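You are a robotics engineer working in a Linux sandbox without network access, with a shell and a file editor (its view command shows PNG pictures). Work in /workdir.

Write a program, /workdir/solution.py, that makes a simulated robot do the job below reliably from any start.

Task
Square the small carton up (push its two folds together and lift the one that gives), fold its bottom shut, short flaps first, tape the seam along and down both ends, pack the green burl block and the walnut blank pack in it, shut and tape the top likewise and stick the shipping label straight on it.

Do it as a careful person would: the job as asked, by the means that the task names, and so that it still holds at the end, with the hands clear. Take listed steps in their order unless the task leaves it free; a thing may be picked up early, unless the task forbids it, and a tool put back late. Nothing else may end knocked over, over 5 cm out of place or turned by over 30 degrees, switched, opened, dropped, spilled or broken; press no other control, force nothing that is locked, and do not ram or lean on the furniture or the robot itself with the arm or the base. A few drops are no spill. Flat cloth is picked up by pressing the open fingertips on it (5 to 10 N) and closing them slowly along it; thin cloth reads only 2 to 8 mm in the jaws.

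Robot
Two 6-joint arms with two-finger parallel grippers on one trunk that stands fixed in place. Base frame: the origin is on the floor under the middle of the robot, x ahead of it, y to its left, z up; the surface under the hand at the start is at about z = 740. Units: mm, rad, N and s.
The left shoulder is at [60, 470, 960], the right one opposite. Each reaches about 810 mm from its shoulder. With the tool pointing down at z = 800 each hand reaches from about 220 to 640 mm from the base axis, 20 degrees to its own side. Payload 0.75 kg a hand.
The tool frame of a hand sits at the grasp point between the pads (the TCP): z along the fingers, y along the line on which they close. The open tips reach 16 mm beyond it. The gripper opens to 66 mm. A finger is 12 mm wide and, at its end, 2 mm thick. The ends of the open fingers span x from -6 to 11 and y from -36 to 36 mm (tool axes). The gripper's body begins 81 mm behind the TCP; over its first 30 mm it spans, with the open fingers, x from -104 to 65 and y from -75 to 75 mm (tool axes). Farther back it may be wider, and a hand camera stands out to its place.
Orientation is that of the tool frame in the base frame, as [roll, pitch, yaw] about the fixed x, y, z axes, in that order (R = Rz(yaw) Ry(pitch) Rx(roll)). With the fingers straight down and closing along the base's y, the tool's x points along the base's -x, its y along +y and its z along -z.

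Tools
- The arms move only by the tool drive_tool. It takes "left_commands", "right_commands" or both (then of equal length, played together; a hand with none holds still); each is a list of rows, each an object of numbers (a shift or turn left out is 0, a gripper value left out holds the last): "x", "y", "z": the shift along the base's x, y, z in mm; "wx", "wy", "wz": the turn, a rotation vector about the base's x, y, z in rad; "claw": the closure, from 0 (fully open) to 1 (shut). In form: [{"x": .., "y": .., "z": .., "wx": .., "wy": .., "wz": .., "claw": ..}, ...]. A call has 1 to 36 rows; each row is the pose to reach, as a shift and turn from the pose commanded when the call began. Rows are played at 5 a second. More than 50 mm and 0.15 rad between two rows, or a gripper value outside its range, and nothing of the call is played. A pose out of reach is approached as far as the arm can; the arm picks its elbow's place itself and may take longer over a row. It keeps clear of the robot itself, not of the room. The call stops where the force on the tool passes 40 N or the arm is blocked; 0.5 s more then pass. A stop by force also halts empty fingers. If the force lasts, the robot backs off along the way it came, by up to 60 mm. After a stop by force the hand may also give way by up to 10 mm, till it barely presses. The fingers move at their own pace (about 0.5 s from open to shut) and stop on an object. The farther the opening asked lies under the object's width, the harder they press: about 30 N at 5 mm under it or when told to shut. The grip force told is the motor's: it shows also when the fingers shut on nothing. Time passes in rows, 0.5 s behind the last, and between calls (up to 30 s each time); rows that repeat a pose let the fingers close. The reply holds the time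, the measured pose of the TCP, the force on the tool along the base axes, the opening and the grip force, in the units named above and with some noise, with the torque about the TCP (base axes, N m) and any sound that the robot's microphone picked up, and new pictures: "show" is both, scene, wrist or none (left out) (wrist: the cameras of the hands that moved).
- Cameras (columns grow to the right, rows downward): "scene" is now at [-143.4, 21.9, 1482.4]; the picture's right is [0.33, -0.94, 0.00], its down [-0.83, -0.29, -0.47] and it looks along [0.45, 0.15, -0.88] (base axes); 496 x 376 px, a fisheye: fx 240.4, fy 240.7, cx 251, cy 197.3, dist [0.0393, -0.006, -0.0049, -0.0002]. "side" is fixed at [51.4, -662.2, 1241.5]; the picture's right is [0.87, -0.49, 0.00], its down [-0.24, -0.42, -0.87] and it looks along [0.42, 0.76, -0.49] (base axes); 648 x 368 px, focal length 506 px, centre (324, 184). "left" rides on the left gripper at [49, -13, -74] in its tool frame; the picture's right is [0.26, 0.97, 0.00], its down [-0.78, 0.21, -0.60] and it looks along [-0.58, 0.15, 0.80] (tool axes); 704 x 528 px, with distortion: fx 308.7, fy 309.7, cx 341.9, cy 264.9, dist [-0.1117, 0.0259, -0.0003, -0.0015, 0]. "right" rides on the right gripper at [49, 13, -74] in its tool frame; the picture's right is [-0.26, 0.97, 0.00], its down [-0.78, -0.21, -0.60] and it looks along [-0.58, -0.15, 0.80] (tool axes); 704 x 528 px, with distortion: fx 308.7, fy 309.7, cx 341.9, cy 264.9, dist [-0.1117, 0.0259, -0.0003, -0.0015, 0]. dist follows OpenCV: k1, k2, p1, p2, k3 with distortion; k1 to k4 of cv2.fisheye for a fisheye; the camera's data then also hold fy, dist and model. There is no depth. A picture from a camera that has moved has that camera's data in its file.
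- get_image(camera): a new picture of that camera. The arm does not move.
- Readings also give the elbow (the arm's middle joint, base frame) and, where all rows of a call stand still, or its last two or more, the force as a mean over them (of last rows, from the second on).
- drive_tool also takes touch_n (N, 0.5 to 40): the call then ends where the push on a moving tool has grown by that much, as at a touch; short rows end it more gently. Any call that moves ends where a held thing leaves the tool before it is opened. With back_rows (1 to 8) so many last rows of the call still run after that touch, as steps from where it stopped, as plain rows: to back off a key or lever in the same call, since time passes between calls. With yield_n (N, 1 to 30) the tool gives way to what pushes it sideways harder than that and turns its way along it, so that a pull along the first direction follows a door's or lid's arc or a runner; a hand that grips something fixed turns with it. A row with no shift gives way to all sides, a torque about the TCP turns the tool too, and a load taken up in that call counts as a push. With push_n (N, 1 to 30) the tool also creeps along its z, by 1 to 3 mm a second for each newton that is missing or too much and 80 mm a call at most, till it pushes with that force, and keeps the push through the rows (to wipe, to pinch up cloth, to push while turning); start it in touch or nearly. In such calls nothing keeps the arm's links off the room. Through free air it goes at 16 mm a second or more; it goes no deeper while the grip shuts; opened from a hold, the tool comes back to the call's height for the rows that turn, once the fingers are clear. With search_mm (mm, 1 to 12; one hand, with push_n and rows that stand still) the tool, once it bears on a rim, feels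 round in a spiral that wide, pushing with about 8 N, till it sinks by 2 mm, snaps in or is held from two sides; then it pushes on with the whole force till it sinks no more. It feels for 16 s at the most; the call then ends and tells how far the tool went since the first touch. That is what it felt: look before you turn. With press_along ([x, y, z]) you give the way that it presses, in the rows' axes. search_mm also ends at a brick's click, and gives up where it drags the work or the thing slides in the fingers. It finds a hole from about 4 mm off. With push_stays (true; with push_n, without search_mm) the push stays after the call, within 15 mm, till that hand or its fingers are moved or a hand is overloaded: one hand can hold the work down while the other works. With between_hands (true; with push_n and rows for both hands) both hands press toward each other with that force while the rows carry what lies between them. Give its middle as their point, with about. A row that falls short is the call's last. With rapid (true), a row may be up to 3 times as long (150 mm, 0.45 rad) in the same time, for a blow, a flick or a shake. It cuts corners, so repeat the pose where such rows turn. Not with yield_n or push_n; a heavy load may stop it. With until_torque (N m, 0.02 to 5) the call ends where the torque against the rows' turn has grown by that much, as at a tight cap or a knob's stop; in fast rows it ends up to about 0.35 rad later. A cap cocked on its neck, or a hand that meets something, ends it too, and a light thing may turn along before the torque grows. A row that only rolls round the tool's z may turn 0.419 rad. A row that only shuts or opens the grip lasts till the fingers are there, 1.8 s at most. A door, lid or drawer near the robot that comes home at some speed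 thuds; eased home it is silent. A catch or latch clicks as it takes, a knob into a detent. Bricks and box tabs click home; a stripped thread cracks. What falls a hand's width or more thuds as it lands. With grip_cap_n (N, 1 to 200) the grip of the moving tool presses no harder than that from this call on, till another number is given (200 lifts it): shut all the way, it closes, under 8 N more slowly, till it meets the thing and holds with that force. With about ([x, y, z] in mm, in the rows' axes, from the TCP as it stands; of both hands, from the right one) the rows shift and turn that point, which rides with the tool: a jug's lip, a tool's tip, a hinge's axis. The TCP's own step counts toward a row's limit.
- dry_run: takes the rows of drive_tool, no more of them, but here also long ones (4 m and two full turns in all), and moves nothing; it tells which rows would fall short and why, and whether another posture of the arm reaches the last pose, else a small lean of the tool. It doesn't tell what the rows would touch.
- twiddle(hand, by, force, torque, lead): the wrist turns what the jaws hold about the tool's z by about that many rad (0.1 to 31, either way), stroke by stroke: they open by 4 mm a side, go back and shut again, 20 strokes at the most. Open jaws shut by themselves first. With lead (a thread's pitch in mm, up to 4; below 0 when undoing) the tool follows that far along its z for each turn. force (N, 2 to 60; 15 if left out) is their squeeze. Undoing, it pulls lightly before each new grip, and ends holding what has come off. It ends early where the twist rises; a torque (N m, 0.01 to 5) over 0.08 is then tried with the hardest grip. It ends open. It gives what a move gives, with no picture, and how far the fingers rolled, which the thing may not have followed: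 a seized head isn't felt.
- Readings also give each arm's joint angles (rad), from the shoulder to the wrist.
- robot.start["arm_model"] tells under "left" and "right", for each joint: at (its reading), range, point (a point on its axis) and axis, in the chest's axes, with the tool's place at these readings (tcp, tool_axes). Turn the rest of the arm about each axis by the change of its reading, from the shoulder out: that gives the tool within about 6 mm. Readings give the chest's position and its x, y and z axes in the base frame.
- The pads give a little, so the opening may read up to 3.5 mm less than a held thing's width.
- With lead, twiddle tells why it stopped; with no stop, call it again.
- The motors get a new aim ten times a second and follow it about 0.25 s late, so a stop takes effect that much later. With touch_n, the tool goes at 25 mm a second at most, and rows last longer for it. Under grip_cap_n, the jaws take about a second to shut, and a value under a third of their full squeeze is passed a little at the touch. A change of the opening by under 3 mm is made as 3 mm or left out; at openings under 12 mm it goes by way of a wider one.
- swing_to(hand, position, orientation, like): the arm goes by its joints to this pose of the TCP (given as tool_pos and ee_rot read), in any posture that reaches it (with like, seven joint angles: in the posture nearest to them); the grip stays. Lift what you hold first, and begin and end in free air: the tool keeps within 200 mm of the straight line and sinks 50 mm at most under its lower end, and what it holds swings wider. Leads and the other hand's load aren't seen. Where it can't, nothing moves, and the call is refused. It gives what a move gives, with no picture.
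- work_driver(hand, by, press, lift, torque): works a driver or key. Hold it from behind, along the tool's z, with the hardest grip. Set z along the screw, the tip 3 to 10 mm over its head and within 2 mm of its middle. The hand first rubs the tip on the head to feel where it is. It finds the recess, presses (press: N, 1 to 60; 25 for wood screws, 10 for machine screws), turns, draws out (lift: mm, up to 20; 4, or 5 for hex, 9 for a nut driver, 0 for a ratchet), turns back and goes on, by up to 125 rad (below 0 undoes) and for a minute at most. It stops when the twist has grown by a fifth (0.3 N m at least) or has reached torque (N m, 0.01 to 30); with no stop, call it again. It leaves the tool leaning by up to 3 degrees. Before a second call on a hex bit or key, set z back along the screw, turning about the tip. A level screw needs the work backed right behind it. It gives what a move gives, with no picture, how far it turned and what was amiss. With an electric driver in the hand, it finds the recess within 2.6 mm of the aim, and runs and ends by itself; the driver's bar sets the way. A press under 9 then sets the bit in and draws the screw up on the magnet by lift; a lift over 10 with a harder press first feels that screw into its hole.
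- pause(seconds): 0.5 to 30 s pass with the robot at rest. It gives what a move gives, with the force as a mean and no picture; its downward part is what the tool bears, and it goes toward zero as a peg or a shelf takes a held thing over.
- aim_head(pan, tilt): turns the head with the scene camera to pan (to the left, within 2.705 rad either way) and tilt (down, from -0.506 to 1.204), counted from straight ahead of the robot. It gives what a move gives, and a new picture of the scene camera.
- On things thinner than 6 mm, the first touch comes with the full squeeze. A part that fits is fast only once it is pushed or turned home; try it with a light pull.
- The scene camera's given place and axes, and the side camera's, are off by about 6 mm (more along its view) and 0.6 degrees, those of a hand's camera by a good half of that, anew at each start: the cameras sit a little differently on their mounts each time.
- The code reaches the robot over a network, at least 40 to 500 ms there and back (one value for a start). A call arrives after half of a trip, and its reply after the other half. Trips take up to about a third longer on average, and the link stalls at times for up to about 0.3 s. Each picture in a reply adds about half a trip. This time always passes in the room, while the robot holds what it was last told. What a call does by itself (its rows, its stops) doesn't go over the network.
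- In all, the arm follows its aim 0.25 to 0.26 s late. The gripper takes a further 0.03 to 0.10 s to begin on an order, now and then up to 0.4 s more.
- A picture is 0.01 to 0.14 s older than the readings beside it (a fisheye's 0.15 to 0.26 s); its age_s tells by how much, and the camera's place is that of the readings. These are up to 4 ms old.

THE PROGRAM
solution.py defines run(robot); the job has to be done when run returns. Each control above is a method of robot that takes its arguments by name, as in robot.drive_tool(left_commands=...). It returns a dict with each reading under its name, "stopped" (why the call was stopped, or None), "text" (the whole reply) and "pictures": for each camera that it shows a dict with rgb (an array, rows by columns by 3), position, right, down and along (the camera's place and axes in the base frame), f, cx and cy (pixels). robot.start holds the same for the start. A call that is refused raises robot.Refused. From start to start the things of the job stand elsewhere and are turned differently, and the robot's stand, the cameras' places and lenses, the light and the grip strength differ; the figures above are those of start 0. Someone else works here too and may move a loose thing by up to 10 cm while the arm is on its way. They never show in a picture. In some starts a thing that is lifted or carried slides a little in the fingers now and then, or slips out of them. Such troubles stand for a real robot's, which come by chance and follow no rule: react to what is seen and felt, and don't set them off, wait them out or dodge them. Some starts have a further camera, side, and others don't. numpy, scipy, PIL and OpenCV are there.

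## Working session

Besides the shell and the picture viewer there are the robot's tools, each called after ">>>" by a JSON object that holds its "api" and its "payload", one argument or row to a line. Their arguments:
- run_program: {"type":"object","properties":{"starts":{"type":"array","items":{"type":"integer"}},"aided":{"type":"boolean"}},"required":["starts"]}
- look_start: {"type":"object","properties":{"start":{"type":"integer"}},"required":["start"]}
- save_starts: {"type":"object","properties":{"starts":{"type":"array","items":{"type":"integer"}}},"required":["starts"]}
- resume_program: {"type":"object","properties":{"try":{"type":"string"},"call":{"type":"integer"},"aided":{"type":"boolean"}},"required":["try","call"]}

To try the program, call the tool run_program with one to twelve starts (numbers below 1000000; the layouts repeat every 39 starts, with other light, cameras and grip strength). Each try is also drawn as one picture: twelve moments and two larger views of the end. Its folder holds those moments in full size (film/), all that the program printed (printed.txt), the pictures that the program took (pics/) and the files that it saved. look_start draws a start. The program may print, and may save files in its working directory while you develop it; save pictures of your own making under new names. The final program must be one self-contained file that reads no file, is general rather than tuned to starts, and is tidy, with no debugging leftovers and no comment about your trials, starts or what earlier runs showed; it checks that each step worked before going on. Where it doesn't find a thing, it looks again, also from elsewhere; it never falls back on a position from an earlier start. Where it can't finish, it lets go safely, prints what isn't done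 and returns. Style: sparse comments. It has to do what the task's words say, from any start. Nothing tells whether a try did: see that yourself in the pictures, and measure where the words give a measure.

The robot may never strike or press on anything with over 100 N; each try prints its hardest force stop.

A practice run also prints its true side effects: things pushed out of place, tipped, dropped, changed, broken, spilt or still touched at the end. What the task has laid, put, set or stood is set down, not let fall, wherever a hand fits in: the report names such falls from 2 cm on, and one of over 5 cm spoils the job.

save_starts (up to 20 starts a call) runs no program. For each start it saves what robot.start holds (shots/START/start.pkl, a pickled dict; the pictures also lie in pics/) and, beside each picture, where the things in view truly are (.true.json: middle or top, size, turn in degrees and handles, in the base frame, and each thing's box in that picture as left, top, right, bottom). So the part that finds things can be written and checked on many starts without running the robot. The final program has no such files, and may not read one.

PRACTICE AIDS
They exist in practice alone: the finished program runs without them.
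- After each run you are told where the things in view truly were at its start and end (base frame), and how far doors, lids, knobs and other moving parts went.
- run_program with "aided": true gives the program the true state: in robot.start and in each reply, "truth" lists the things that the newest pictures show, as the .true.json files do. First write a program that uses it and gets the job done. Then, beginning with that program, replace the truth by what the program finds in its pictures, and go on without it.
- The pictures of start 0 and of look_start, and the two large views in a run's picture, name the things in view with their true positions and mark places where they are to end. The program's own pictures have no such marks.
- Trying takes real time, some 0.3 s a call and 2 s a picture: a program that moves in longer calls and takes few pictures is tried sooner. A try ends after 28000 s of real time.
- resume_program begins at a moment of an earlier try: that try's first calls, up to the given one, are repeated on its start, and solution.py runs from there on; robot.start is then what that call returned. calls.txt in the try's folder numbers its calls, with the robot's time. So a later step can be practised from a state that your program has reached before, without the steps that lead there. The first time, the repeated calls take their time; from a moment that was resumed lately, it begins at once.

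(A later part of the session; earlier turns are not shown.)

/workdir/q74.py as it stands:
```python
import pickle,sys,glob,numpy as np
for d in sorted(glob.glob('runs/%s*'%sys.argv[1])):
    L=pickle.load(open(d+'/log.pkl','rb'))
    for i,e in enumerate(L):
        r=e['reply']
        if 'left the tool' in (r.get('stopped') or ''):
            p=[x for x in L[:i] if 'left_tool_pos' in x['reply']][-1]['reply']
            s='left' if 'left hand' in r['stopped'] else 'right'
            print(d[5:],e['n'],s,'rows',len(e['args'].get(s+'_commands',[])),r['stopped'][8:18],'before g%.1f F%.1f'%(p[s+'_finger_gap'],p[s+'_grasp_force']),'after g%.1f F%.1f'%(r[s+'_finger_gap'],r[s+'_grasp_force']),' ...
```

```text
truly, at the start (base frame, mm): small carton middle [433.0, -89.0, 742.0], turned -91.0 degrees; green burl block middle [418.0, 87.0, 757.0], turned -180.0 degrees; small carton inside top [388.0, -88.0, 818.0], turned -91.0 degrees; walnut blank pack middle [356.0, 289.0, 751.0], turned -13.0 degrees; shipping label middle [511.0, 251.0, 815.0], turned -114.0 degrees; small carton left bottom flap middle [349.0, -52.0, 748.0], turned to 0.0 degrees (shut 90.0, open 0.0); small carton front bottom flap middle [344.0, -87.0, 742.0], turned to 0.0 degrees (shut 90.0, open 0.0); small carton left wall middle [434.0, -54.0, 748.0], turned to 2.0 degrees (shut 90.0, open 0.0); small carton back bottom flap middle [341.0, -237.0, 751.0], turned to 0.0 degrees (shut 90.0, open 0.0); small carton back wall middle [429.0, -239.0, 751.0], turned to 178.0 degrees (shut 90.0, open 0.0); small carton right bottom flap middle [344.0, -273.0, 744.0], turned to -0.0 degrees (shut 90.0, open 0.0); small carton left top flap middle [519.0, -56.0, 748.0], turned to 0.0 degrees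 (shut 90.0, open 0.0); small carton front top flap middle [522.0, -91.0, 742.0], turned to 0.0 degrees (shut 90.0, open 0.0); small carton back top flap middle [518.0, -241.0, 751.0], turned to 0.0 degrees (shut 90.0, open 0.0); label feeder middle [535.0, 240.0, 777.0], turned -114.0 degrees; maple pen blank middle [397.0, 415.0, 785.0], turned -90.0 degrees
truly, at the end (base frame, mm): small carton middle [305.0, -224.0, 792.0], turned 147.0 degrees; green burl block middle [344.0, -154.0, 760.0], turned -123.0 degrees; small carton inside top [347.0, -159.0, 748.0], turned 147.0 degrees; walnut blank pack middle [354.0, -153.0, 788.0], turned 59.0 degrees; shipping label middle [323.0, -180.0, 845.0], turned -122.0 degrees; wide steel washer middle [331.0, 543.0, 767.0], turned -90.0 degrees; maple pen blank middle [397.0, 505.0, 785.0], turned -90.0 degrees; maple pen blank middle [397.0, 460.0, 785.0], turned -90.0 degrees; maple pen blank middle [397.0, 415.0, 785.0], turned -90.0 degrees; push-in hose tail middle [397.0, 548.0, 769.0], turned -90.0 degrees; inlet valve middle [392.0, 592.0, 774.0], turned -90.0 degrees; fittings board middle [365.0, 540.0, 755.0], turned -90.0 degrees; black dial gauge middle [397.0, 650.0, 787.0], turned -90.0 degrees; small carton front top flap middle [326.0, -192.0, 843.0], turned to 90.3 degrees (shut 90.0, open 0.0); red tape gun middle [471.0, -485.0, 769.0], turned 18.0 degrees; small carton left top flap middle [407.0, -199.0, 839.0], turned to 90.7 degrees (shut 90.0, open 0.0)
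truly, parts that move: small carton left bottom flap turns from 90 (shut) to 0 (open) degrees: 0 at the start, 0 to 143.5 on the way, 89.7 at the end; small carton front bottom flap turns from 90 (shut) to 0 (open) degrees: 0 at the start, -3.6 to 90.4 on the way, 90 at the end; small carton left wall turns from 90 (shut) to 0 (open) degrees: 2 at the start, 2 to 135 on the way, 88.8 at the end; small carton back bottom flap turns from 90 (shut) to 0 (open) degrees: 0 at the start, -3 to 90.3 on the way, 90 at the end; small carton back wall turns from 90 (shut) to 0 (open) degrees: 178 at the start, 45 to 178 on the way, 91.2 at the end; small carton right bottom flap turns from 90 (shut) to 0 (open) degrees: -0 at the start, -0 to 145 on the way, 89.7 at the end; small carton left top flap turns from 90 (shut) to 0 (open) degrees: 0 at the start, 0 to 146.1 on the way, 90.7 at the end; small carton front top flap turns from 90 (shut) to 0 (open) degrees: 0 at the start, -75.6 to 90.6 on the way, 90.3 at the end

start 217: the program ran to its end; ended at 924 s after 438 calls; force stops 2, the hardest at 50 N; side effects: ship pack on the floor; ship pack was dropped, not set down; picture: runs/094_start217/film.png
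truly, at the start (base frame, mm): small carton middle [474.0, -217.0, 742.0], turned -130.0 degrees; green burl block middle [403.0, 56.0, 757.0], turned -77.0 degrees; small carton inside top [440.0, -188.0, 818.0], turned -130.0 degrees; walnut blank pack middle [362.0, 178.0, 751.0], turned -159.0 degrees; shipping label middle [494.0, 61.0, 815.0], turned -92.0 degrees; label feeder middle [520.0, 60.0, 777.0], turned -92.0 degrees; maple pen blank middle [347.0, 265.0, 785.0], turned -90.0 degrees; blue sealing ring middle [281.0, 281.0, 767.0], turned -90.0 degrees; small carton left bottom flap middle [431.0, -135.0, 748.0], turned to 0.0 degrees (shut 90.0, open 0.0); maple pen blank middle [347.0, 310.0, 785.0], turned -90.0 degrees; small carton back bottom flap middle [310.0, -275.0, 751.0], turned to 0.0 degrees (shut 90.0, open 0.0); small carton front bottom flap middle [406.0, -160.0, 742.0], turned to 0.0 degrees (shut 90.0, open 0.0); small carton back wall middle [378.0, -332.0, 751.0], turned to 178.0 degrees (shut 90.0, open 0.0); small carton right bottom flap middle [290.0, -304.0, 744.0], turned to -0.0 degrees (shut 90.0, open 0.0); small carton left wall middle [497.0, -190.0, 748.0], turned to 2.0 degrees (shut 90.0, open 0.0); maple pen blank middle [347.0, 355.0, 785.0], turned -90.0 degrees
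truly, at the end (base frame, mm): small carton middle [320.0, -256.0, 793.0], turned -180.0 degrees; green burl block middle [319.0, -178.0, 761.0], turned -88.0 degrees; small carton inside top [320.0, -180.0, 748.0], turned -180.0 degrees; walnut blank pack middle [-353.0, 655.0, 22.0], turned 150.0 degrees; shipping label middle [494.0, 61.0, 815.0], turned -92.0 degrees; small carton front top flap middle [321.0, -282.0, 872.0], turned to -41.3 degrees (shut 90.0, open 0.0); black dial gauge middle [357.0, 501.0, 789.0], turned -87.0 degrees; wide steel washer middle [281.0, 449.0, 767.0], turned -90.0 degrees; inlet valve middle [342.0, 442.0, 774.0], turned -90.0 degrees; wide steel washer middle [281.0, 393.0, 767.0], turned -90.0 degrees; maple pen blank middle [347.0, 355.0, 785.0], turned -90.0 degrees; push-in hose tail middle [347.0, 398.0, 769.0], turned -90.0 degrees; blue sealing ring middle [281.0, 337.0, 767.0], turned -90.0 degrees; fittings board middle [315.0, 390.0, 755.0], turned -90.0 degrees; small carton right top flap middle [211.0, -180.0, 877.0], turned to 0.0 degrees (shut 90.0, open 0.0); maple pen blank middle [347.0, 310.0, 785.0], turned -90.0 degrees
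truly, parts that move: small carton left bottom flap turns from 90 (shut) to 0 (open) degrees: 0 at the start, 0 to 143.3 on the way, 89.7 at the end; small carton back bottom flap turns from 90 (shut) to 0 (open) degrees: 0 at the start, -1.4 to 90.3 on the way, 89.9 at the end; small carton front bottom flap turns from 90 (shut) to 0 (open) degrees: 0 at the start, -1.4 to 90.4 on the way, 89.9 at the end; small carton back wall turns from 90 (shut) to 0 (open) degrees: 178 at the start, 45 to 178 on the way, 88.1 at the end; small carton right bottom flap turns from 90 (shut) to 0 (open) degrees: -0 at the start, -0 to 145.3 on the way, 89.7 at the end; small carton left wall turns from 90 (shut) to 0 (open) degrees: 2 at the start, 2 to 135 on the way, 91.9 at the end; small carton left top flap turns from 90 (shut) to 0 (open) degrees: 0 at the start, 0 to 1.5 on the way, 1.2 at the end; small carton front top flap turns from 90 (shut) to 0 (open) degrees: 0 at the start, -99.1 to 15 on the way, -41.3 at the end

start 219: the program ran to its end; ended at 1062 s after 465 calls; force stops 12, the hardest at 54 N; side effects: ship block was dropped, not set down; green burl block was let fall 20 cm into its place; picture: runs/094_start219/film.png
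truly, at the start (base frame, mm): small carton middle [406.0, -51.0, 742.0], turned -52.0 degrees; green burl block middle [365.0, 160.0, 757.0], turned 169.0 degrees; small carton inside top [370.0, -78.0, 818.0], turned -52.0 degrees; walnut blank pack middle [409.0, 302.0, 751.0], turned -39.0 degrees; shipping label middle [554.0, 204.0, 815.0], turned -118.0 degrees; small carton left bottom flap middle [317.0, -75.0, 748.0], turned to 0.0 degrees (shut 90.0, open 0.0); small carton front bottom flap middle [335.0, -105.0, 742.0], turned to 0.0 degrees (shut 90.0, open 0.0); small carton left wall middle [384.0, -23.0, 748.0], turned to 2.0 degrees (shut 90.0, open 0.0); small carton back bottom flap middle [426.0, -224.0, 751.0], turned to 0.0 degrees (shut 90.0, open 0.0); small carton left top flap middle [451.0, 29.0, 748.0], turned to 0.0 degrees (shut 90.0, open 0.0); small carton back wall middle [497.0, -170.0, 751.0], turned to 178.0 degrees (shut 90.0, open 0.0); small carton front top flap middle [476.0, 3.0, 742.0], turned to 0.0 degrees (shut 90.0, open 0.0); small carton right bottom flap middle [451.0, -249.0, 744.0], turned to -0.0 degrees (shut 90.0, open 0.0); small carton right wall middle [518.0, -198.0, 744.0], turned to 2.0 degrees (shut 90.0, open 0.0); small carton back top flap middle [567.0, -116.0, 751.0], turned to 0.0 degrees (shut 90.0, open 0.0); maple pen blank middle [397.0, 415.0, 785.0], turned -90.0 degrees
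truly, at the end (base frame, mm): small carton middle [361.0, -260.0, 792.0], turned 180.0 degrees; green burl block middle [474.0, 145.0, 762.0], turned 70.0 degrees; small carton inside top [361.0, -183.0, 749.0], turned 180.0 degrees; walnut blank pack middle [409.0, 302.0, 751.0], turned -39.0 degrees; shipping label middle [555.0, 203.0, 815.0], turned -117.0 degrees; small carton front top flap middle [361.0, -290.0, 868.0], turned to -48.8 degrees (shut 90.0, open 0.0); maple pen blank middle [397.0, 505.0, 785.0], turned -90.0 degrees; maple pen blank middle [397.0, 460.0, 785.0], turned -90.0 degrees; maple pen blank middle [397.0, 415.0, 785.0], turned -90.0 degrees; small carton right top flap middle [249.0, -184.0, 878.0], turned to -0.0 degrees (shut 90.0, open 0.0); inlet valve middle [392.0, 592.0, 774.0], turned -90.0 degrees; black dial gauge middle [397.0, 650.0, 787.0], turned -90.0 degrees; fittings board middle [365.0, 540.0, 755.0], turned -90.0 degrees; red tape gun middle [479.0, -569.0, 769.0], turned -126.0 degrees; small carton right wall middle [249.0, -183.0, 793.0], turned to 89.4 degrees (shut 90.0, open 0.0); small carton left top flap middle [472.0, -184.0, 878.0], turned to 0.2 degrees (shut 90.0, open 0.0)
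truly, parts that move: small carton left bottom flap turns from 90 (shut) to 0 (open) degrees: 0 at the start, 0 to 143.6 on the way, 89.7 at the end; small carton front bottom flap turns from 90 (shut) to 0 (open) degrees: 0 at the start, -1.4 to 90.7 on the way, 89.4 at the end; small carton left wall turns from 90 (shut) to 0 (open) degrees: 2 at the start, 2 to 135 on the way, 89.4 at the end; small carton back bottom flap turns from 90 (shut) to 0 (open) degrees: 0 at the start, -1.5 to 90.7 on the way, 89.4 at the end; small carton left top flap turns from 90 (shut) to 0 (open) degrees: 0 at the start, 0 to 0.2 on the way, 0.2 at the end; small carton back wall turns from 90 (shut) to 0 (open) degrees: 178 at the start, 45 to 178 on the way, 90.6 at the end; small carton front top flap turns from 90 (shut) to 0 (open) degrees: 0 at the start, -99.7 to 4.1 on the way, -48.8 at the end; small carton right bottom flap turns from 90 (shut) to 0 (open) degrees: -0 at the start, -0 to 144.6 on the way, 89.7 at the end

start 222: the program ran to its end; ended at 1195 s after 540 calls; force stops 0; side effects: ship pack was dropped, not set down; ship block was dropped, not set down; picture: runs/094_start222/film.png
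truly, at the start (base frame, mm): small carton middle [442.0, -94.0, 742.0], turned -116.0 degrees; green burl block middle [369.0, 130.0, 757.0], turned -177.0 degrees; small carton inside top [402.0, -74.0, 818.0], turned -116.0 degrees; walnut blank pack middle [388.0, 265.0, 751.0], turned -40.0 degrees; shipping label middle [527.0, 123.0, 815.0], turned -61.0 degrees; maple pen blank middle [347.0, 365.0, 785.0], turned -90.0 degrees; maple pen blank middle [347.0, 410.0, 785.0], turned -90.0 degrees; label feeder middle [550.0, 136.0, 777.0], turned -61.0 degrees; blue sealing ring middle [281.0, 381.0, 767.0], turned -90.0 degrees; small carton front bottom flap middle [362.0, -54.0, 742.0], turned to 0.0 degrees (shut 90.0, open 0.0); small carton left bottom flap middle [381.0, -25.0, 748.0], turned to 0.0 degrees (shut 90.0, open 0.0); small carton back bottom flap middle [296.0, -189.0, 751.0], turned to 0.0 degrees (shut 90.0, open 0.0); maple pen blank middle [347.0, 455.0, 785.0], turned -90.0 degrees; blue sealing ring middle [281.0, 437.0, 767.0], turned -90.0 degrees; small carton left wall middle [458.0, -62.0, 748.0], turned to 2.0 degrees (shut 90.0, open 0.0); small carton back wall middle [376.0, -228.0, 751.0], turned to 178.0 degrees (shut 90.0, open 0.0)
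truly, at the end (base frame, mm): small carton middle [325.0, -151.0, 792.0], turned 148.0 degrees; green burl block middle [349.0, -71.0, 768.0], turned 50.0 degrees; walnut blank pack middle [414.0, -112.0, 758.0], turned -151.0 degrees; shipping label middle [344.0, -111.0, 845.0], turned -122.0 degrees; maple pen blank middle [347.0, 455.0, 785.0], turned -90.0 degrees; wide steel washer middle [281.0, 493.0, 767.0], turned -90.0 degrees; blue sealing ring middle [281.0, 437.0, 767.0], turned -90.0 degrees; black dial gauge middle [347.0, 600.0, 787.0], turned -90.0 degrees; wide steel washer middle [281.0, 549.0, 767.0], turned -90.0 degrees; maple pen blank middle [347.0, 410.0, 785.0], turned -90.0 degrees; inlet valve middle [342.0, 542.0, 774.0], turned -90.0 degrees; push-in hose tail middle [347.0, 498.0, 769.0], turned -90.0 degrees; blue sealing ring middle [281.0, 381.0, 767.0], turned -90.0 degrees; maple pen blank middle [347.0, 365.0, 785.0], turned -90.0 degrees; wide steel washer middle [281.0, 605.0, 767.0], turned -90.0 degrees; fittings board middle [315.0, 490.0, 755.0], turned -90.0 degrees
truly, parts that move: small carton front bottom flap turns from 90 (shut) to 0 (open) degrees: 0 at the start, -0.8 to 90.9 on the way, 90 at the end; small carton left bottom flap turns from 90 (shut) to 0 (open) degrees: 0 at the start, 0 to 143.4 on the way, 89.7 at the end; small carton back bottom flap turns from 90 (shut) to 0 (open) degrees: 0 at the start, 0 to 90.8 on the way, 90 at the end; small carton left wall turns from 90 (shut) to 0 (open) degrees: 2 at the start, 2 to 135 on the way, 89.7 at the end; small carton back wall turns from 90 (shut) to 0 (open) degrees: 178 at the start, 45 to 178 on the way, 90.3 at the end; small carton left top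 flap turns from 90 (shut) to 0 (open) degrees: 0 at the start, -1.4 to 145.5 on the way, 92.3 at the end; small carton front top flap turns from 90 (shut) to 0 (open) degrees: 0 at the start, -75.3 to 90.6 on the way, 90.5 at the end; small carton back top flap turns from 90 (shut) to 0 (open) degrees: 0 at the start, -40 to 90.5 on the way, 90.4 at the end

start 225: the program ran to its end; ended at 1178 s after 536 calls; force stops 3, the hardest at 49 N; side effects: ship pack is still touched; ship block was dropped, not set down; green burl block was let fall 13 cm into its place; picture: runs/094_start225/film.png
truly, at the start (base frame, mm): small carton middle [407.0, -281.0, 742.0], turned -82.0 degrees; green burl block middle [350.0, -10.0, 757.0], turned -41.0 degrees; small carton inside top [363.0, -287.0, 818.0], turned -82.0 degrees; walnut blank pack middle [517.0, 139.0, 751.0], turned -178.0 degrees; shipping label middle [548.0, -20.0, 815.0], turned -88.0 degrees; small carton back bottom flap middle [339.0, -442.0, 751.0], turned to 0.0 degrees (shut 90.0, open 0.0); small carton back wall middle [427.0, -430.0, 751.0], turned to 178.0 degrees (shut 90.0, open 0.0); maple pen blank middle [397.0, 215.0, 785.0], turned -90.0 degrees; blue sealing ring middle [331.0, 231.0, 767.0], turned -90.0 degrees; small carton front bottom flap middle [319.0, -293.0, 742.0], turned to 0.0 degrees (shut 90.0, open 0.0); small carton left bottom flap middle [318.0, -258.0, 748.0], turned to 0.0 degrees (shut 90.0, open 0.0); small carton left wall middle [402.0, -246.0, 748.0], turned to 2.0 degrees (shut 90.0, open 0.0); small carton back top flap middle [515.0, -418.0, 751.0], turned to 0.0 degrees (shut 90.0, open 0.0); small carton front top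 flap middle [495.0, -269.0, 742.0], turned to 0.0 degrees (shut 90.0, open 0.0); maple pen blank middle [397.0, 260.0, 785.0], turned -90.0 degrees; small carton left top flap middle [487.0, -235.0, 748.0], turned to 0.0 degrees (shut 90.0, open 0.0)
truly, at the end (base frame, mm): small carton middle [365.0, -151.0, 793.0], turned -177.0 degrees; green burl block middle [356.0, -37.0, 803.0], turned 91.0 degrees; small carton inside top [361.0, -74.0, 748.0], turned -177.0 degrees; walnut blank pack middle [218.0, 490.0, 1128.0], turned -180.0 degrees; shipping label middle [548.0, -20.0, 815.0], turned -88.0 degrees; black dial gauge middle [397.0, 450.0, 787.0], turned -90.0 degrees; inlet valve middle [392.0, 392.0, 774.0], turned -90.0 degrees; maple pen blank middle [397.0, 305.0, 785.0], turned -90.0 degrees; fittings board middle [365.0, 340.0, 755.0], turned -90.0 degrees; small carton front top flap middle [366.0, -169.0, 877.0], turned to -29.7 degrees (shut 90.0, open 0.0); maple pen blank middle [397.0, 260.0, 785.0], turned -90.0 degrees; red tape gun middle [481.0, -601.0, 769.0], turned -126.0 degrees
truly, parts that move: small carton back bottom flap turns from 90 (shut) to 0 (open) degrees: 0 at the start, -0.9 to 90.5 on the way, 89.9 at the end; small carton back wall turns from 90 (shut) to 0 (open) degrees: 178 at the start, 45 to 178 on the way, 91.2 at the end; small carton front bottom flap turns from 90 (shut) to 0 (open) degrees: 0 at the start, -1.5 to 90.6 on the way, 89.9 at the end; small carton left bottom flap turns from 90 (shut) to 0 (open) degrees: 0 at the start, 0 to 143.3 on the way, 89.7 at the end; small carton left wall turns from 90 (shut) to 0 (open) degrees: 2 at the start, 2 to 135 on the way, 88.8 at the end; small carton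 back top flap turns from 90 (shut) to 0 (open) degrees: 0 at the start, -67.5 to 8.1 on the way, -33.9 at the end; small carton front top flap turns from 90 (shut) to 0 (open) degrees: 0 at the start, -76.1 to 5.1 on the way, -29.7 at the end; small carton left top flap turns from 90 (shut) to 0 (open) degrees: 0 at the start, 0 to 0 on the way, 0 at the end

start 226: the program ran to its end; ended at 872 s after 364 calls; force stops 2, the hardest at 43 N; side effects: ship pack is still touched; ship block was dropped, not set down; green burl block was let fall 15 cm into its place; picture: runs/094_start226/film.png
truly, at the start (base frame, mm): small carton middle [397.0, -76.0, 742.0], turned -74.0 degrees; green burl block middle [362.0, 134.0, 757.0], turned 1.0 degrees; small carton inside top [354.0, -88.0, 818.0], turned -74.0 degrees; walnut blank pack middle [362.0, 274.0, 751.0], turned 30.0 degrees; shipping label middle [496.0, 269.0, 815.0], turned -80.0 degrees; small carton left bottom flap middle [306.0, -66.0, 748.0], turned to 0.0 degrees (shut 90.0, open 0.0); small carton left wall middle [387.0, -42.0, 748.0], turned to 2.0 degrees (shut 90.0, open 0.0); small carton front bottom flap middle [312.0, -101.0, 742.0], turned to 0.0 degrees (shut 90.0, open 0.0); small carton left top flap middle [468.0, -18.0, 748.0], turned to 0.0 degrees (shut 90.0, open 0.0); small carton front top flap middle [482.0, -51.0, 742.0], turned to 0.0 degrees (shut 90.0, open 0.0); small carton back bottom flap middle [354.0, -245.0, 751.0], turned to 0.0 degrees (shut 90.0, open 0.0); small carton back wall middle [440.0, -220.0, 751.0], turned to 178.0 degrees (shut 90.0, open 0.0); label feeder middle [522.0, 273.0, 777.0], turned -80.0 degrees; small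 carton right bottom flap middle [368.0, -277.0, 744.0], turned to -0.0 degrees (shut 90.0, open 0.0); small carton right wall middle [450.0, -253.0, 744.0], turned to 2.0 degrees (shut 90.0, open 0.0); small carton back top flap middle [525.0, -194.0, 751.0], turned to 0.0 degrees (shut 90.0, open 0.0)
truly, at the end (base frame, mm): small carton middle [367.0, -130.0, 792.0], turned -177.0 degrees; green burl block middle [368.0, -81.0, 807.0], turned -75.0 degrees; small carton inside top [363.0, -54.0, 748.0], turned -177.0 degrees; walnut blank pack middle [219.0, 488.0, 1125.0], turned 179.0 degrees; shipping label middle [496.0, 269.0, 815.0], turned -80.0 degrees; maple pen blank middle [397.0, 505.0, 785.0], turned -90.0 degrees; maple pen blank middle [397.0, 460.0, 785.0], turned -90.0 degrees; maple pen blank middle [397.0, 415.0, 785.0], turned -90.0 degrees; inlet valve middle [392.0, 592.0, 774.0], turned -90.0 degrees; fittings board middle [365.0, 540.0, 755.0], turned -90.0 degrees; black dial gauge middle [397.0, 650.0, 787.0], turned -90.0 degrees; red tape gun middle [475.0, -592.0, 769.0], turned -128.0 degrees; small carton front top flap middle [368.0, -153.0, 874.0], turned to -36.1 degrees (shut 90.0, open 0.0)
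truly, parts that move: small carton left bottom flap turns from 90 (shut) to 0 (open) degrees: 0 at the start, 0 to 143.6 on the way, 89.7 at the end; small carton left wall turns from 90 (shut) to 0 (open) degrees: 2 at the start, 2 to 135 on the way, 90.2 at the end; small carton front bottom flap turns from 90 (shut) to 0 (open) degrees: 0 at the start, -1.6 to 90.7 on the way, 89.9 at the end; small carton left top flap turns from 90 (shut) to 0 (open) degrees: 0 at the start, 0 to 0 on the way, 0 at the end; small carton front top flap turns from 90 (shut) to 0 (open) degrees: 0 at the start, -74.4 to 4 on the way, -36.1 at the end; small carton back bottom flap turns from 90 (shut) to 0 (open) degrees: 0 at the start, -1.2 to 90.8 on the way, 89.9 at the end; small carton back wall turns from 90 (shut) to 0 (open) degrees: 178 at the start, 45 to 178 on the way, 89.8 at the end; small carton right bottom flap turns from 90 (shut) to 0 (open) degrees: -0 at the start, -0 to 145.8 on the way, 89.7 at the end

start 228: the program ran to its end; ended at 1308 s after 539 calls; force stops 19, the hardest at 78 N; side effects: ship block was dropped, not set down; green burl block was let fall 8 cm into its place; picture: runs/094_start228/film.png
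truly, at the start (base frame, mm): small carton middle [447.0, -105.0, 742.0], turned -76.0 degrees; green burl block middle [422.0, 104.0, 757.0], turned -149.0 degrees; small carton inside top [404.0, -115.0, 818.0], turned -76.0 degrees; walnut blank pack middle [370.0, 255.0, 751.0], turned -140.0 degrees; shipping label middle [552.0, 172.0, 815.0], turned -102.0 degrees; small carton left bottom flap middle [357.0, -91.0, 748.0], turned to 0.0 degrees (shut 90.0, open 0.0); small carton front bottom flap middle [361.0, -126.0, 742.0], turned to 0.0 degrees (shut 90.0, open 0.0); small carton left wall middle [439.0, -71.0, 748.0], turned to 2.0 degrees (shut 90.0, open 0.0); small carton back bottom flap middle [396.0, -271.0, 751.0], turned to 0.0 degrees (shut 90.0, open 0.0); small carton left top flap middle [522.0, -51.0, 748.0], turned to 0.0 degrees (shut 90.0, open 0.0); small carton back wall middle [483.0, -250.0, 751.0], turned to 178.0 degrees (shut 90.0, open 0.0); small carton front top flap middle [534.0, -84.0, 742.0], turned to 0.0 degrees (shut 90.0, open 0.0); small carton right bottom flap middle [408.0, -305.0, 744.0], turned to -0.0 degrees (shut 90.0, open 0.0); small carton right wall middle [491.0, -285.0, 744.0], turned to 2.0 degrees (shut 90.0, open 0.0); small carton back top flap middle [569.0, -230.0, 751.0], turned to 0.0 degrees (shut 90.0, open 0.0); small carton right top flap middle [573.0, -265.0, 744.0], turned to -0.0 degrees (shut 90.0, open 0.0)
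truly, at the end (base frame, mm): small carton middle [384.0, -256.0, 795.0], turned -180.0 degrees; green burl block middle [330.0, 300.0, 766.0], turned 25.0 degrees; small carton inside top [384.0, -179.0, 749.0], turned -180.0 degrees; walnut blank pack middle [370.0, 254.0, 751.0], turned -141.0 degrees; shipping label middle [552.0, 172.0, 815.0], turned -102.0 degrees; small carton front top flap middle [384.0, -279.0, 875.0], turned to -40.4 degrees (shut 90.0, open 0.0); maple pen blank middle [347.0, 455.0, 785.0], turned -90.0 degrees; black dial gauge middle [347.0, 600.0, 787.0], turned -90.0 degrees; blue sealing ring middle [281.0, 437.0, 767.0], turned -90.0 degrees; maple pen blank middle [347.0, 410.0, 785.0], turned -90.0 degrees; inlet valve middle [342.0, 542.0, 774.0], turned -90.0 degrees; blue sealing ring middle [281.0, 381.0, 767.0], turned -90.0 degrees; maple pen blank middle [348.0, 365.0, 785.0], turned -90.0 degrees; fittings board middle [315.0, 490.0, 755.0], turned -90.0 degrees; small carton right top flap middle [270.0, -178.0, 879.0], turned to -0.0 degrees (shut 90.0, open 0.0); red tape gun middle [442.0, -570.0, 769.0], turned -126.0 degrees
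truly, parts that move: small carton left bottom flap turns from 90 (shut) to 0 (open) degrees: 0 at the start, 0 to 143.4 on the way, 89.7 at the end; small carton front bottom flap turns from 90 (shut) to 0 (open) degrees: 0 at the start, -2.3 to 90.4 on the way, 89 at the end; small carton left wall turns from 90 (shut) to 0 (open) degrees: 2 at the start, 2 to 135 on the way, 88.8 at the end; small carton back bottom flap turns from 90 (shut) to 0 (open) degrees: 0 at the start, -1.7 to 90.4 on the way, 89.1 at the end; small carton left top flap turns from 90 (shut) to 0 (open) degrees: 0 at the start, 0 to 0 on the way, 0 at the end; small carton back wall turns from 90 (shut) to 0 (open) degrees: 178 at the start, 45 to 178 on the way, 91.2 at the end; small carton front top flap turns from 90 (shut) to 0 (open) degrees: 0 at the start, -75.7 to 3.5 on the way, -40.4 at the end; small carton right bottom flap turns from 90 (shut) to 0 (open) degrees: -0 at the start, -0 to 145.5 on the way, 89.7 at the end

start 229: the program ran to its end; ended at 1018 s after 413 calls; force stops 2, the hardest at 50 N; side effects: ship block was dropped, not set down; green burl block was let fall 18 cm into its place; picture: runs/094_start229/film.png
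truly, at the start (base frame, mm): small carton middle [415.0, -138.0, 742.0], turned -77.0 degrees; green burl block middle [321.0, 84.0, 757.0], turned -152.0 degrees; small carton inside top [372.0, -148.0, 818.0], turned -77.0 degrees; walnut blank pack middle [351.0, 203.0, 751.0], turned -30.0 degrees; shipping label middle [606.0, 128.0, 815.0], turned -85.0 degrees; small carton left bottom flap middle [325.0, -123.0, 748.0], turned to 0.0 degrees (shut 90.0, open 0.0); small carton front bottom flap middle [329.0, -158.0, 742.0], turned to 0.0 degrees (shut 90.0, open 0.0); small carton left wall middle [407.0, -104.0, 748.0], turned to 2.0 degrees (shut 90.0, open 0.0); small carton back bottom flap middle [363.0, -304.0, 751.0], turned to 0.0 degrees (shut 90.0, open 0.0); small carton left top flap middle [490.0, -85.0, 748.0], turned to 0.0 degrees (shut 90.0, open 0.0); small carton front top flap middle [502.0, -118.0, 742.0], turned to 0.0 degrees (shut 90.0, open 0.0); small carton back wall middle [449.0, -284.0, 751.0], turned to 178.0 degrees (shut 90.0, open 0.0); maple pen blank middle [347.0, 365.0, 785.0], turned -90.0 degrees; small carton right bottom flap middle [375.0, -338.0, 744.0], turned to -0.0 degrees (shut 90.0, open 0.0); small carton right wall middle [457.0, -318.0, 744.0], turned to 2.0 degrees (shut 90.0, open 0.0); small carton back top flap middle [536.0, -264.0, 751.0], turned to 0.0 degrees (shut 90.0, open 0.0)
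truly, at the end (base frame, mm): small carton middle [334.0, -153.0, 792.0], turned 149.0 degrees; green burl block middle [339.0, -82.0, 769.0], turned -44.0 degrees; small carton inside top [373.0, -87.0, 748.0], turned 149.0 degrees; walnut blank pack middle [385.0, -77.0, 791.0], turned -114.0 degrees; shipping label middle [606.0, 128.0, 815.0], turned -85.0 degrees; maple pen blank middle [347.0, 455.0, 785.0], turned -90.0 degrees; black dial gauge middle [347.0, 600.0, 787.0], turned -90.0 degrees; maple pen blank middle [347.0, 410.0, 785.0], turned -90.0 degrees; inlet valve middle [342.0, 542.0, 774.0], turned -90.0 degrees; maple pen blank middle [347.0, 365.0, 785.0], turned -90.0 degrees; fittings board middle [315.0, 490.0, 755.0], turned -90.0 degrees; small carton front top flap middle [335.0, -151.0, 881.0], turned to 3.0 degrees (shut 90.0, open 0.0); red tape gun middle [474.0, -573.0, 769.0], turned -126.0 degrees; chamber lid middle [512.0, 530.0, 760.0], turned -90.0 degrees
truly, parts that move: small carton left bottom flap turns from 90 (shut) to 0 (open) degrees: 0 at the start, 0 to 143.7 on the way, 89.7 at the end; small carton front bottom flap turns from 90 (shut) to 0 (open) degrees: 0 at the start, -0.1 to 90.4 on the way, 90 at the end; small carton left wall turns from 90 (shut) to 0 (open) degrees: 2 at the start, 2 to 135 on the way, 87.4 at the end; small carton back bottom flap turns from 90 (shut) to 0 (open) degrees: 0 at the start, -0.2 to 90.3 on the way, 90 at the end; small carton left top flap turns from 90 (shut) to 0 (open) degrees: 0 at the start, 0 to 146.9 on the way, 89.2 at the end; small carton front top flap turns from 90 (shut) to 0 (open) degrees: 0 at the start, -72.7 to 20.8 on the way, 3 at the end; small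 carton back wall turns from 90 (shut) to 0 (open) degrees: 178 at the start, 45 to 178 on the way, 92.6 at the end; small carton right bottom flap turns from 90 (shut) to 0 (open) degrees: -0 at the start, -0 to 145.6 on the way, 89.7 at the end

start 231: the program ran to its end; ended at 794 s after 355 calls; force stops 5, the hardest at 59 N; side effects: ship block was dropped, not set down; green burl block was let fall 9 cm into its place; picture: runs/094_start231/film.png
truly, at the start (base frame, mm): small carton middle [482.0, -85.0, 742.0], turned -98.0 degrees; green burl block middle [354.0, 90.0, 757.0], turned 72.0 degrees; small carton inside top [438.0, -78.0, 818.0], turned -98.0 degrees; walnut blank pack middle [302.0, 256.0, 751.0], turned 79.0 degrees; shipping label middle [547.0, 172.0, 815.0], turned -103.0 degrees; small carton front bottom flap middle [394.0, -72.0, 742.0], turned to 0.0 degrees (shut 90.0, open 0.0); small carton left bottom flap middle [402.0, -38.0, 748.0], turned to 0.0 degrees (shut 90.0, open 0.0); small carton back bottom flap middle [373.0, -221.0, 751.0], turned to 0.0 degrees (shut 90.0, open 0.0); small carton left wall middle [487.0, -50.0, 748.0], turned to 2.0 degrees (shut 90.0, open 0.0); small carton right bottom flap middle [372.0, -256.0, 744.0], turned to -0.0 degrees (shut 90.0, open 0.0); small carton back wall middle [461.0, -233.0, 751.0], turned to 178.0 degrees (shut 90.0, open 0.0); maple pen blank middle [347.0, 365.0, 785.0], turned -90.0 degrees; maple pen blank middle [347.0, 410.0, 785.0], turned -90.0 degrees; small carton left top flap middle [571.0, -61.0, 748.0], turned to 0.0 degrees (shut 90.0, open 0.0); small carton front top flap middle [570.0, -97.0, 742.0], turned to 0.0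 degrees (shut 90.0, open 0.0); blue sealing ring middle [281.0, 381.0, 767.0], turned -90.0 degrees
truly, at the end (base frame, mm): small carton middle [403.0, -258.0, 792.0], turned -180.0 degrees; green burl block middle [225.0, 268.0, 757.0], turned 117.0 degrees; small carton inside top [403.0, -181.0, 748.0], turned -180.0 degrees; walnut blank pack middle [303.0, 256.0, 751.0], turned 80.0 degrees; shipping label middle [547.0, 172.0, 815.0], turned -103.0 degrees; maple pen blank middle [347.0, 455.0, 785.0], turned -90.0 degrees; black dial gauge middle [347.0, 600.0, 787.0], turned -90.0 degrees; maple pen blank middle [347.0, 410.0, 785.0], turned -90.0 degrees; inlet valve middle [342.0, 542.0, 774.0], turned -90.0 degrees; small carton front top flap middle [403.0, -287.0, 868.0], turned to -48.6 degrees (shut 90.0, open 0.0); blue sealing ring middle [281.0, 381.0, 767.0], turned -90.0 degrees; maple pen blank middle [347.0, 365.0, 785.0], turned -90.0 degrees; fittings board middle [315.0, 490.0, 755.0], turned -90.0 degrees; small carton right top flap middle [291.0, -182.0, 877.0], turned to 0.0 degrees (shut 90.0, open 0.0); red tape gun middle [450.0, -567.0, 769.0], turned -126.0 degrees; chamber lid middle [512.0, 530.0, 760.0], turned -90.0 degrees
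truly, parts that move: small carton front bottom flap turns from 90 (shut) to 0 (open) degrees: 0 at the start, -1 to 90.7 on the way, 90.1 at the end; small carton left bottom flap turns from 90 (shut) to 0 (open) degrees: 0 at the start, 0 to 143.7 on the way, 89.8 at the end; small carton back bottom flap turns from 90 (shut) to 0 (open) degrees: 0 at the start, 0 to 90.7 on the way, 90.2 at the end; small carton left wall turns from 90 (shut) to 0 (open) degrees: 2 at the start, 2 to 135 on the way, 89.8 at the end; small carton right bottom flap turns from 90 (shut) to 0 (open) degrees: -0 at the start, -0 to 145 on the way, 89.8 at the end; small carton back wall turns from 90 (shut) to 0 (open) degrees: 178 at the start, 45 to 178 on the way, 90.2 at the end; small carton left top flap turns from 90 (shut) to 0 (open) degrees: 0 at the start, 0 to 0 on the way, -0 at the end; small carton front top flap turns from 90 (shut) to 0 (open) degrees: 0 at the start, -99.9 to 6.8 on the way, -48.6 at the end
```

```bash
cd /workdir
for s in 202 205 208 217; do echo "## $s"; sed -n '/== 7 /,/== 8/p' runs/094_start$s/out.txt | grep -E "DROP|retry|FAILED|inside|heard|walnu \[|green \[|EXC|lifted" | uniq -f2 | cut -c1-125 | head -14; done
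```

```text
## 202
[231 t482] green [395 252 762] y-52 true [393 252 779] y130 t0; walnu [395 252 740] y-52 true [395 255 751] y-49 t0;
[237 t492] lifted L [394 230 891] g44 [368 254 884] y129 t1 [395 255 751] y-49 t0
[248 t514] walnu [396 257 740] y-49 true [395 255 751] y-49 t0;
[249 t514] walnu [395 257 740] y-49 true [395 255 751] y-49 t0;
[254 t523] lifted L [395 236 871] g43 [371 -182 761] y90 t0 [372 256 858] y-50 t1
  [259] heard: thud
  DROP wait walnu [325 19 977] [244 134 751] y-171 t180
  FAILED: the block isn't in the hand
   inside walnut blank pack 0.00
[281 t582] walnu [245 134 740] y10 true [244 134 751] y-171 t180;
  retry: the left hand lost what it held
  [289] heard: thud, thud, thud
  retry: a block can't be seen
   inside walnut blank pack 0.00
## 205
[269 t573] green [284 93 762] y83 true [282 92 779] y-96 t0; walnu [284 93 740] y83 true [283 101 751] y-95 t0;
[270 t573] green [284 93 762] y82 true [282 92 779] y-96 t0; walnu [284 93 740] y82 true [283 101 751] y-95 t0;
[275 t585] lifted L [262 64 893] g44 [264 95 888] y-96 t1 [283 101 751] y-95 t0
  [277] heard: thud
  DROP edge green [281 61 879] [235 203 22] y-180 t90
  retry: the block isn't in the hand
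  retry: a block can't be seen
   inside green burl block 0.00
   inside walnut blank pack 0.01
  FAILED: a block can't be seen
   inside green burl block 0.00
   inside walnut blank pack 0.01
  FAILED: a block can't be seen
   inside green burl block 0.00
## 208
[235 t508] green [415 266 762] y24 true [416 265 779] y-156 t0; walnu [415 266 740] y24 true [419 268 751] y25 t0;
[242 t524] lifted L [367 256 893] g44 [396 268 887] y-156 t0 [419 268 751] y25 t0
[253 t551] walnu [419 269 740] y24 true [419 268 751] y25 t0;
[254 t551] walnu [418 269 740] y24 true [419 268 751] y25 t0;
[265 t588] lifted L [372 259 868] g44 [374 -177 761] y-90 t0 [400 271 856] y25 t1
  retry: the left hand can't reach [379. 238. 838.]
  [276] heard: thud
  DROP wait walnu [358 40 978] [-181 468 11] y-145 t0
  FAILED: the block isn't in the hand
   inside walnut blank pack 0.00
  FAILED: a block can't be seen
   inside walnut blank pack 0.00
  FAILED: a block can't be seen
   inside walnut blank pack 0.00
## 217
[320 t680] green [363 176 762] y20 true [362 175 779] y-158 t0; walnu [363 176 740] y20 true [362 178 751] y-159 t0;
[327 t696] lifted L [316 167 890] g45 [341 177 883] y-158 t2 [362 178 751] y-159 t0
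[338 t719] walnu [363 178 740] y21 true [362 178 751] y-159 t0;
[350 t753] lifted L [317 168 869] g43 [362 -180 761] y-89 t0 [343 178 858] y-158 t1
  retry: the left hand can't reach [323. 149. 838.]
  [361] heard: thud, thud
  DROP wait walnu [322 19 975] [-353 655 22] y150 t90
  FAILED: the block isn't in the hand
   inside walnut blank pack 0.00
  FAILED: a block can't be seen
   inside walnut blank pack 0.00
  FAILED: a block can't be seen
   inside walnut blank pack 0.00
  FAILED: a block can't be seen
```

```bash
cd /workdir && for s in 219 228 231 229; do echo "## $s"; sed -n '/== 7 /,/== 9/p' runs/094_start$s/out.txt | grep -E "DROP|retry|FAILED|inside|walnu \[|green \[|EXC|lifted|down " | uniq -f2 | cut -c1-135 | head -11; done; python3 q74.py 094 | grep "after g0"| cut -c1-110; grep -h "inside" runs/094_start{210,222,225,226,229}/out.txt | tr -s ' ' | sed 's/ inside //; s/ b[a-z]* [a-z]*//' | tr '\n' ';'
```

```text
## 219
[255 t524] green [364 159 740] y-12 true [365 160 757] y169 t0; walnu [409 303 740] y-39 true [409 302 751] y-39 t0;
[256 t524] green [365 159 740] y-12 true [365 160 757] y169 t0; walnu [409 303 740] y-38 true [409 302 751] y-39 t0;
[262 t541] lifted L [313 166 866] g45 [343 160 862] y169 t0 [409 302 751] y-39 t0
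  retry: the left hand can't reach [311. 146. 838.]
   inside walnut blank pack 0.00
  DROP wait green [352 38 976] [474 145 762] y70 t90
  FAILED: the block isn't in the hand
   inside green burl block 0.00
   inside walnut blank pack 0.00
[307 t648] green [479 147 740] y69 true [474 145 762] y70 t90; walnu [408 303 740] y-39 true [409 302 751] y-39 t0;
[308 t648] green [479 147 740] y69 true [474 145 762] y70 t90; walnu [409 303 740] y-38 true [409 302 751] y-39 t0;
## 228
[247 t525] green [377 262 762] y39 true [374 261 779] y39 t0; walnu [377 262 740] y39 true [370 255 751] y-140 t0;
[253 t540] lifted L [331 243 891] g45 [349 262 884] y40 t1 [370 255 751] y-140 t0
  DROP edge green [346 227 878] [330 300 766] y25 t31
  retry: the block isn't in the hand
[260 t554] green [339 300 740] y27 true [330 300 766] y25 t31; walnu [375 255 740] y37 true [370 254 751] y-141 t0;
[266 t573] green [339 301 740] y27 true [330 300 766] y25 t31; walnu [375 255 740] y37 true [370 254 751] y-141 t0;
  retry: stopped in row 8 (left hand): the force on the tool passed its limit at 47 N (the readings are from after the stop); the comma
[274 t596] green [334 310 740] y32 true [330 300 766] y25 t31; walnu [375 255 740] y38 true [370 254 751] y-141 t0;
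  retry: stopped in row 8 (left hand): the force on the tool passed its limit at 47 N (the readings are from after the stop); the comma
[281 t617] green [339 300 740] y27 true [330 300 766] y25 t31; walnu [374 255 740] y37 true [370 254 751] y-141 t0;
  retry: stopped in row 8 (left hand): the force on the tool passed its limit at 61 N (the readings are from after the stop); the comma
## 231
[228 t504] green [309 256 762] y79 true [308 256 779] y80 t0; walnu [309 256 740] y79 true [302 256 751] y79 t0;
[229 t504] green [308 256 762] y80 true [308 256 779] y80 t0; walnu [308 256 740] y80 true [302 256 751] y79 t0;
[234 t517] lifted L [284 228 893] g44 [288 260 886] y82 t1 [303 256 751] y79 t0
  DROP edge green [304 222 881] [226 267 757] y119 t0
  retry: the block isn't in the hand
[241 t530] green [227 268 740] y-62 true [226 267 757] y119 t0; walnu [305 256 740] y81 true [303 256 751] y80 t0;
  retry: the block isn't in the hand
  FAILED: stopped in row 2 (left hand): the force on the tool passed its limit at 50 N (the readings are from after the stop) (hand on 
   inside green burl block 0.00
   inside walnut blank pack 0.00
[267 t593] green [228 267 740] y-61 true [227 267 757] y119 t0; walnu [306 256 740] y80 true [303 256 751] y80 t0;
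## 229
[233 t530] green [354 207 762] y-27 true [349 207 779] y-27 t0; walnu [354 207 740] y-27 true [351 203 751] y-30 t0;
[234 t530] green [354 208 762] y-27 true [349 207 779] y-27 t0; walnu [354 208 740] y-27 true [351 203 751] y-30 t0;
[239 t541] lifted L [358 195 892] g45 [327 210 885] y-25 t1 [352 203 751] y-30 t0
  DROP edge green [366 214 882] [260 191 757] y-48 t0
  retry: the block isn't in the hand
[246 t554] green [264 190 740] y-49 true [260 191 757] y-48 t0; walnu [357 204 740] y-29 true [352 203 751] y-30 t0;
[251 t564] lifted L [263 169 873] g45 [237 195 866] y-49 t1 [352 203 751] y-30 t0
  DROP wait green [347 23 977] [439 129 762] y19 t90
  FAILED: the block isn't in the hand
   inside green burl block 0.00
   inside walnut blank pack 0.00
094_start202 288 left rows 4 in row 4 ( before g43.3 F33.6 after g0.0 F22.8 z 762->870 []
094_start219 165 right rows 12 in row 7 ( before g21.6 F24.7 after g0.0 F19.4 z 774->864 []
094_start225 230 right rows 18 in row 7 ( before g21.7 F33.3 after g0.0 F24.6 z 1052->1087 ['thud']
walnut 0.00;walnut 0.13;green 0.00;walnut 0.00;green 0.17;walnut 0.00;walnut 0.16;green 0.14;walnut 0.00;walnut 0.00;green 0.00;walnut 0.00;green 0.16;walnut 0.00;green 0.00;walnut 0.00;green 0.13;walnut 0.00;
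```

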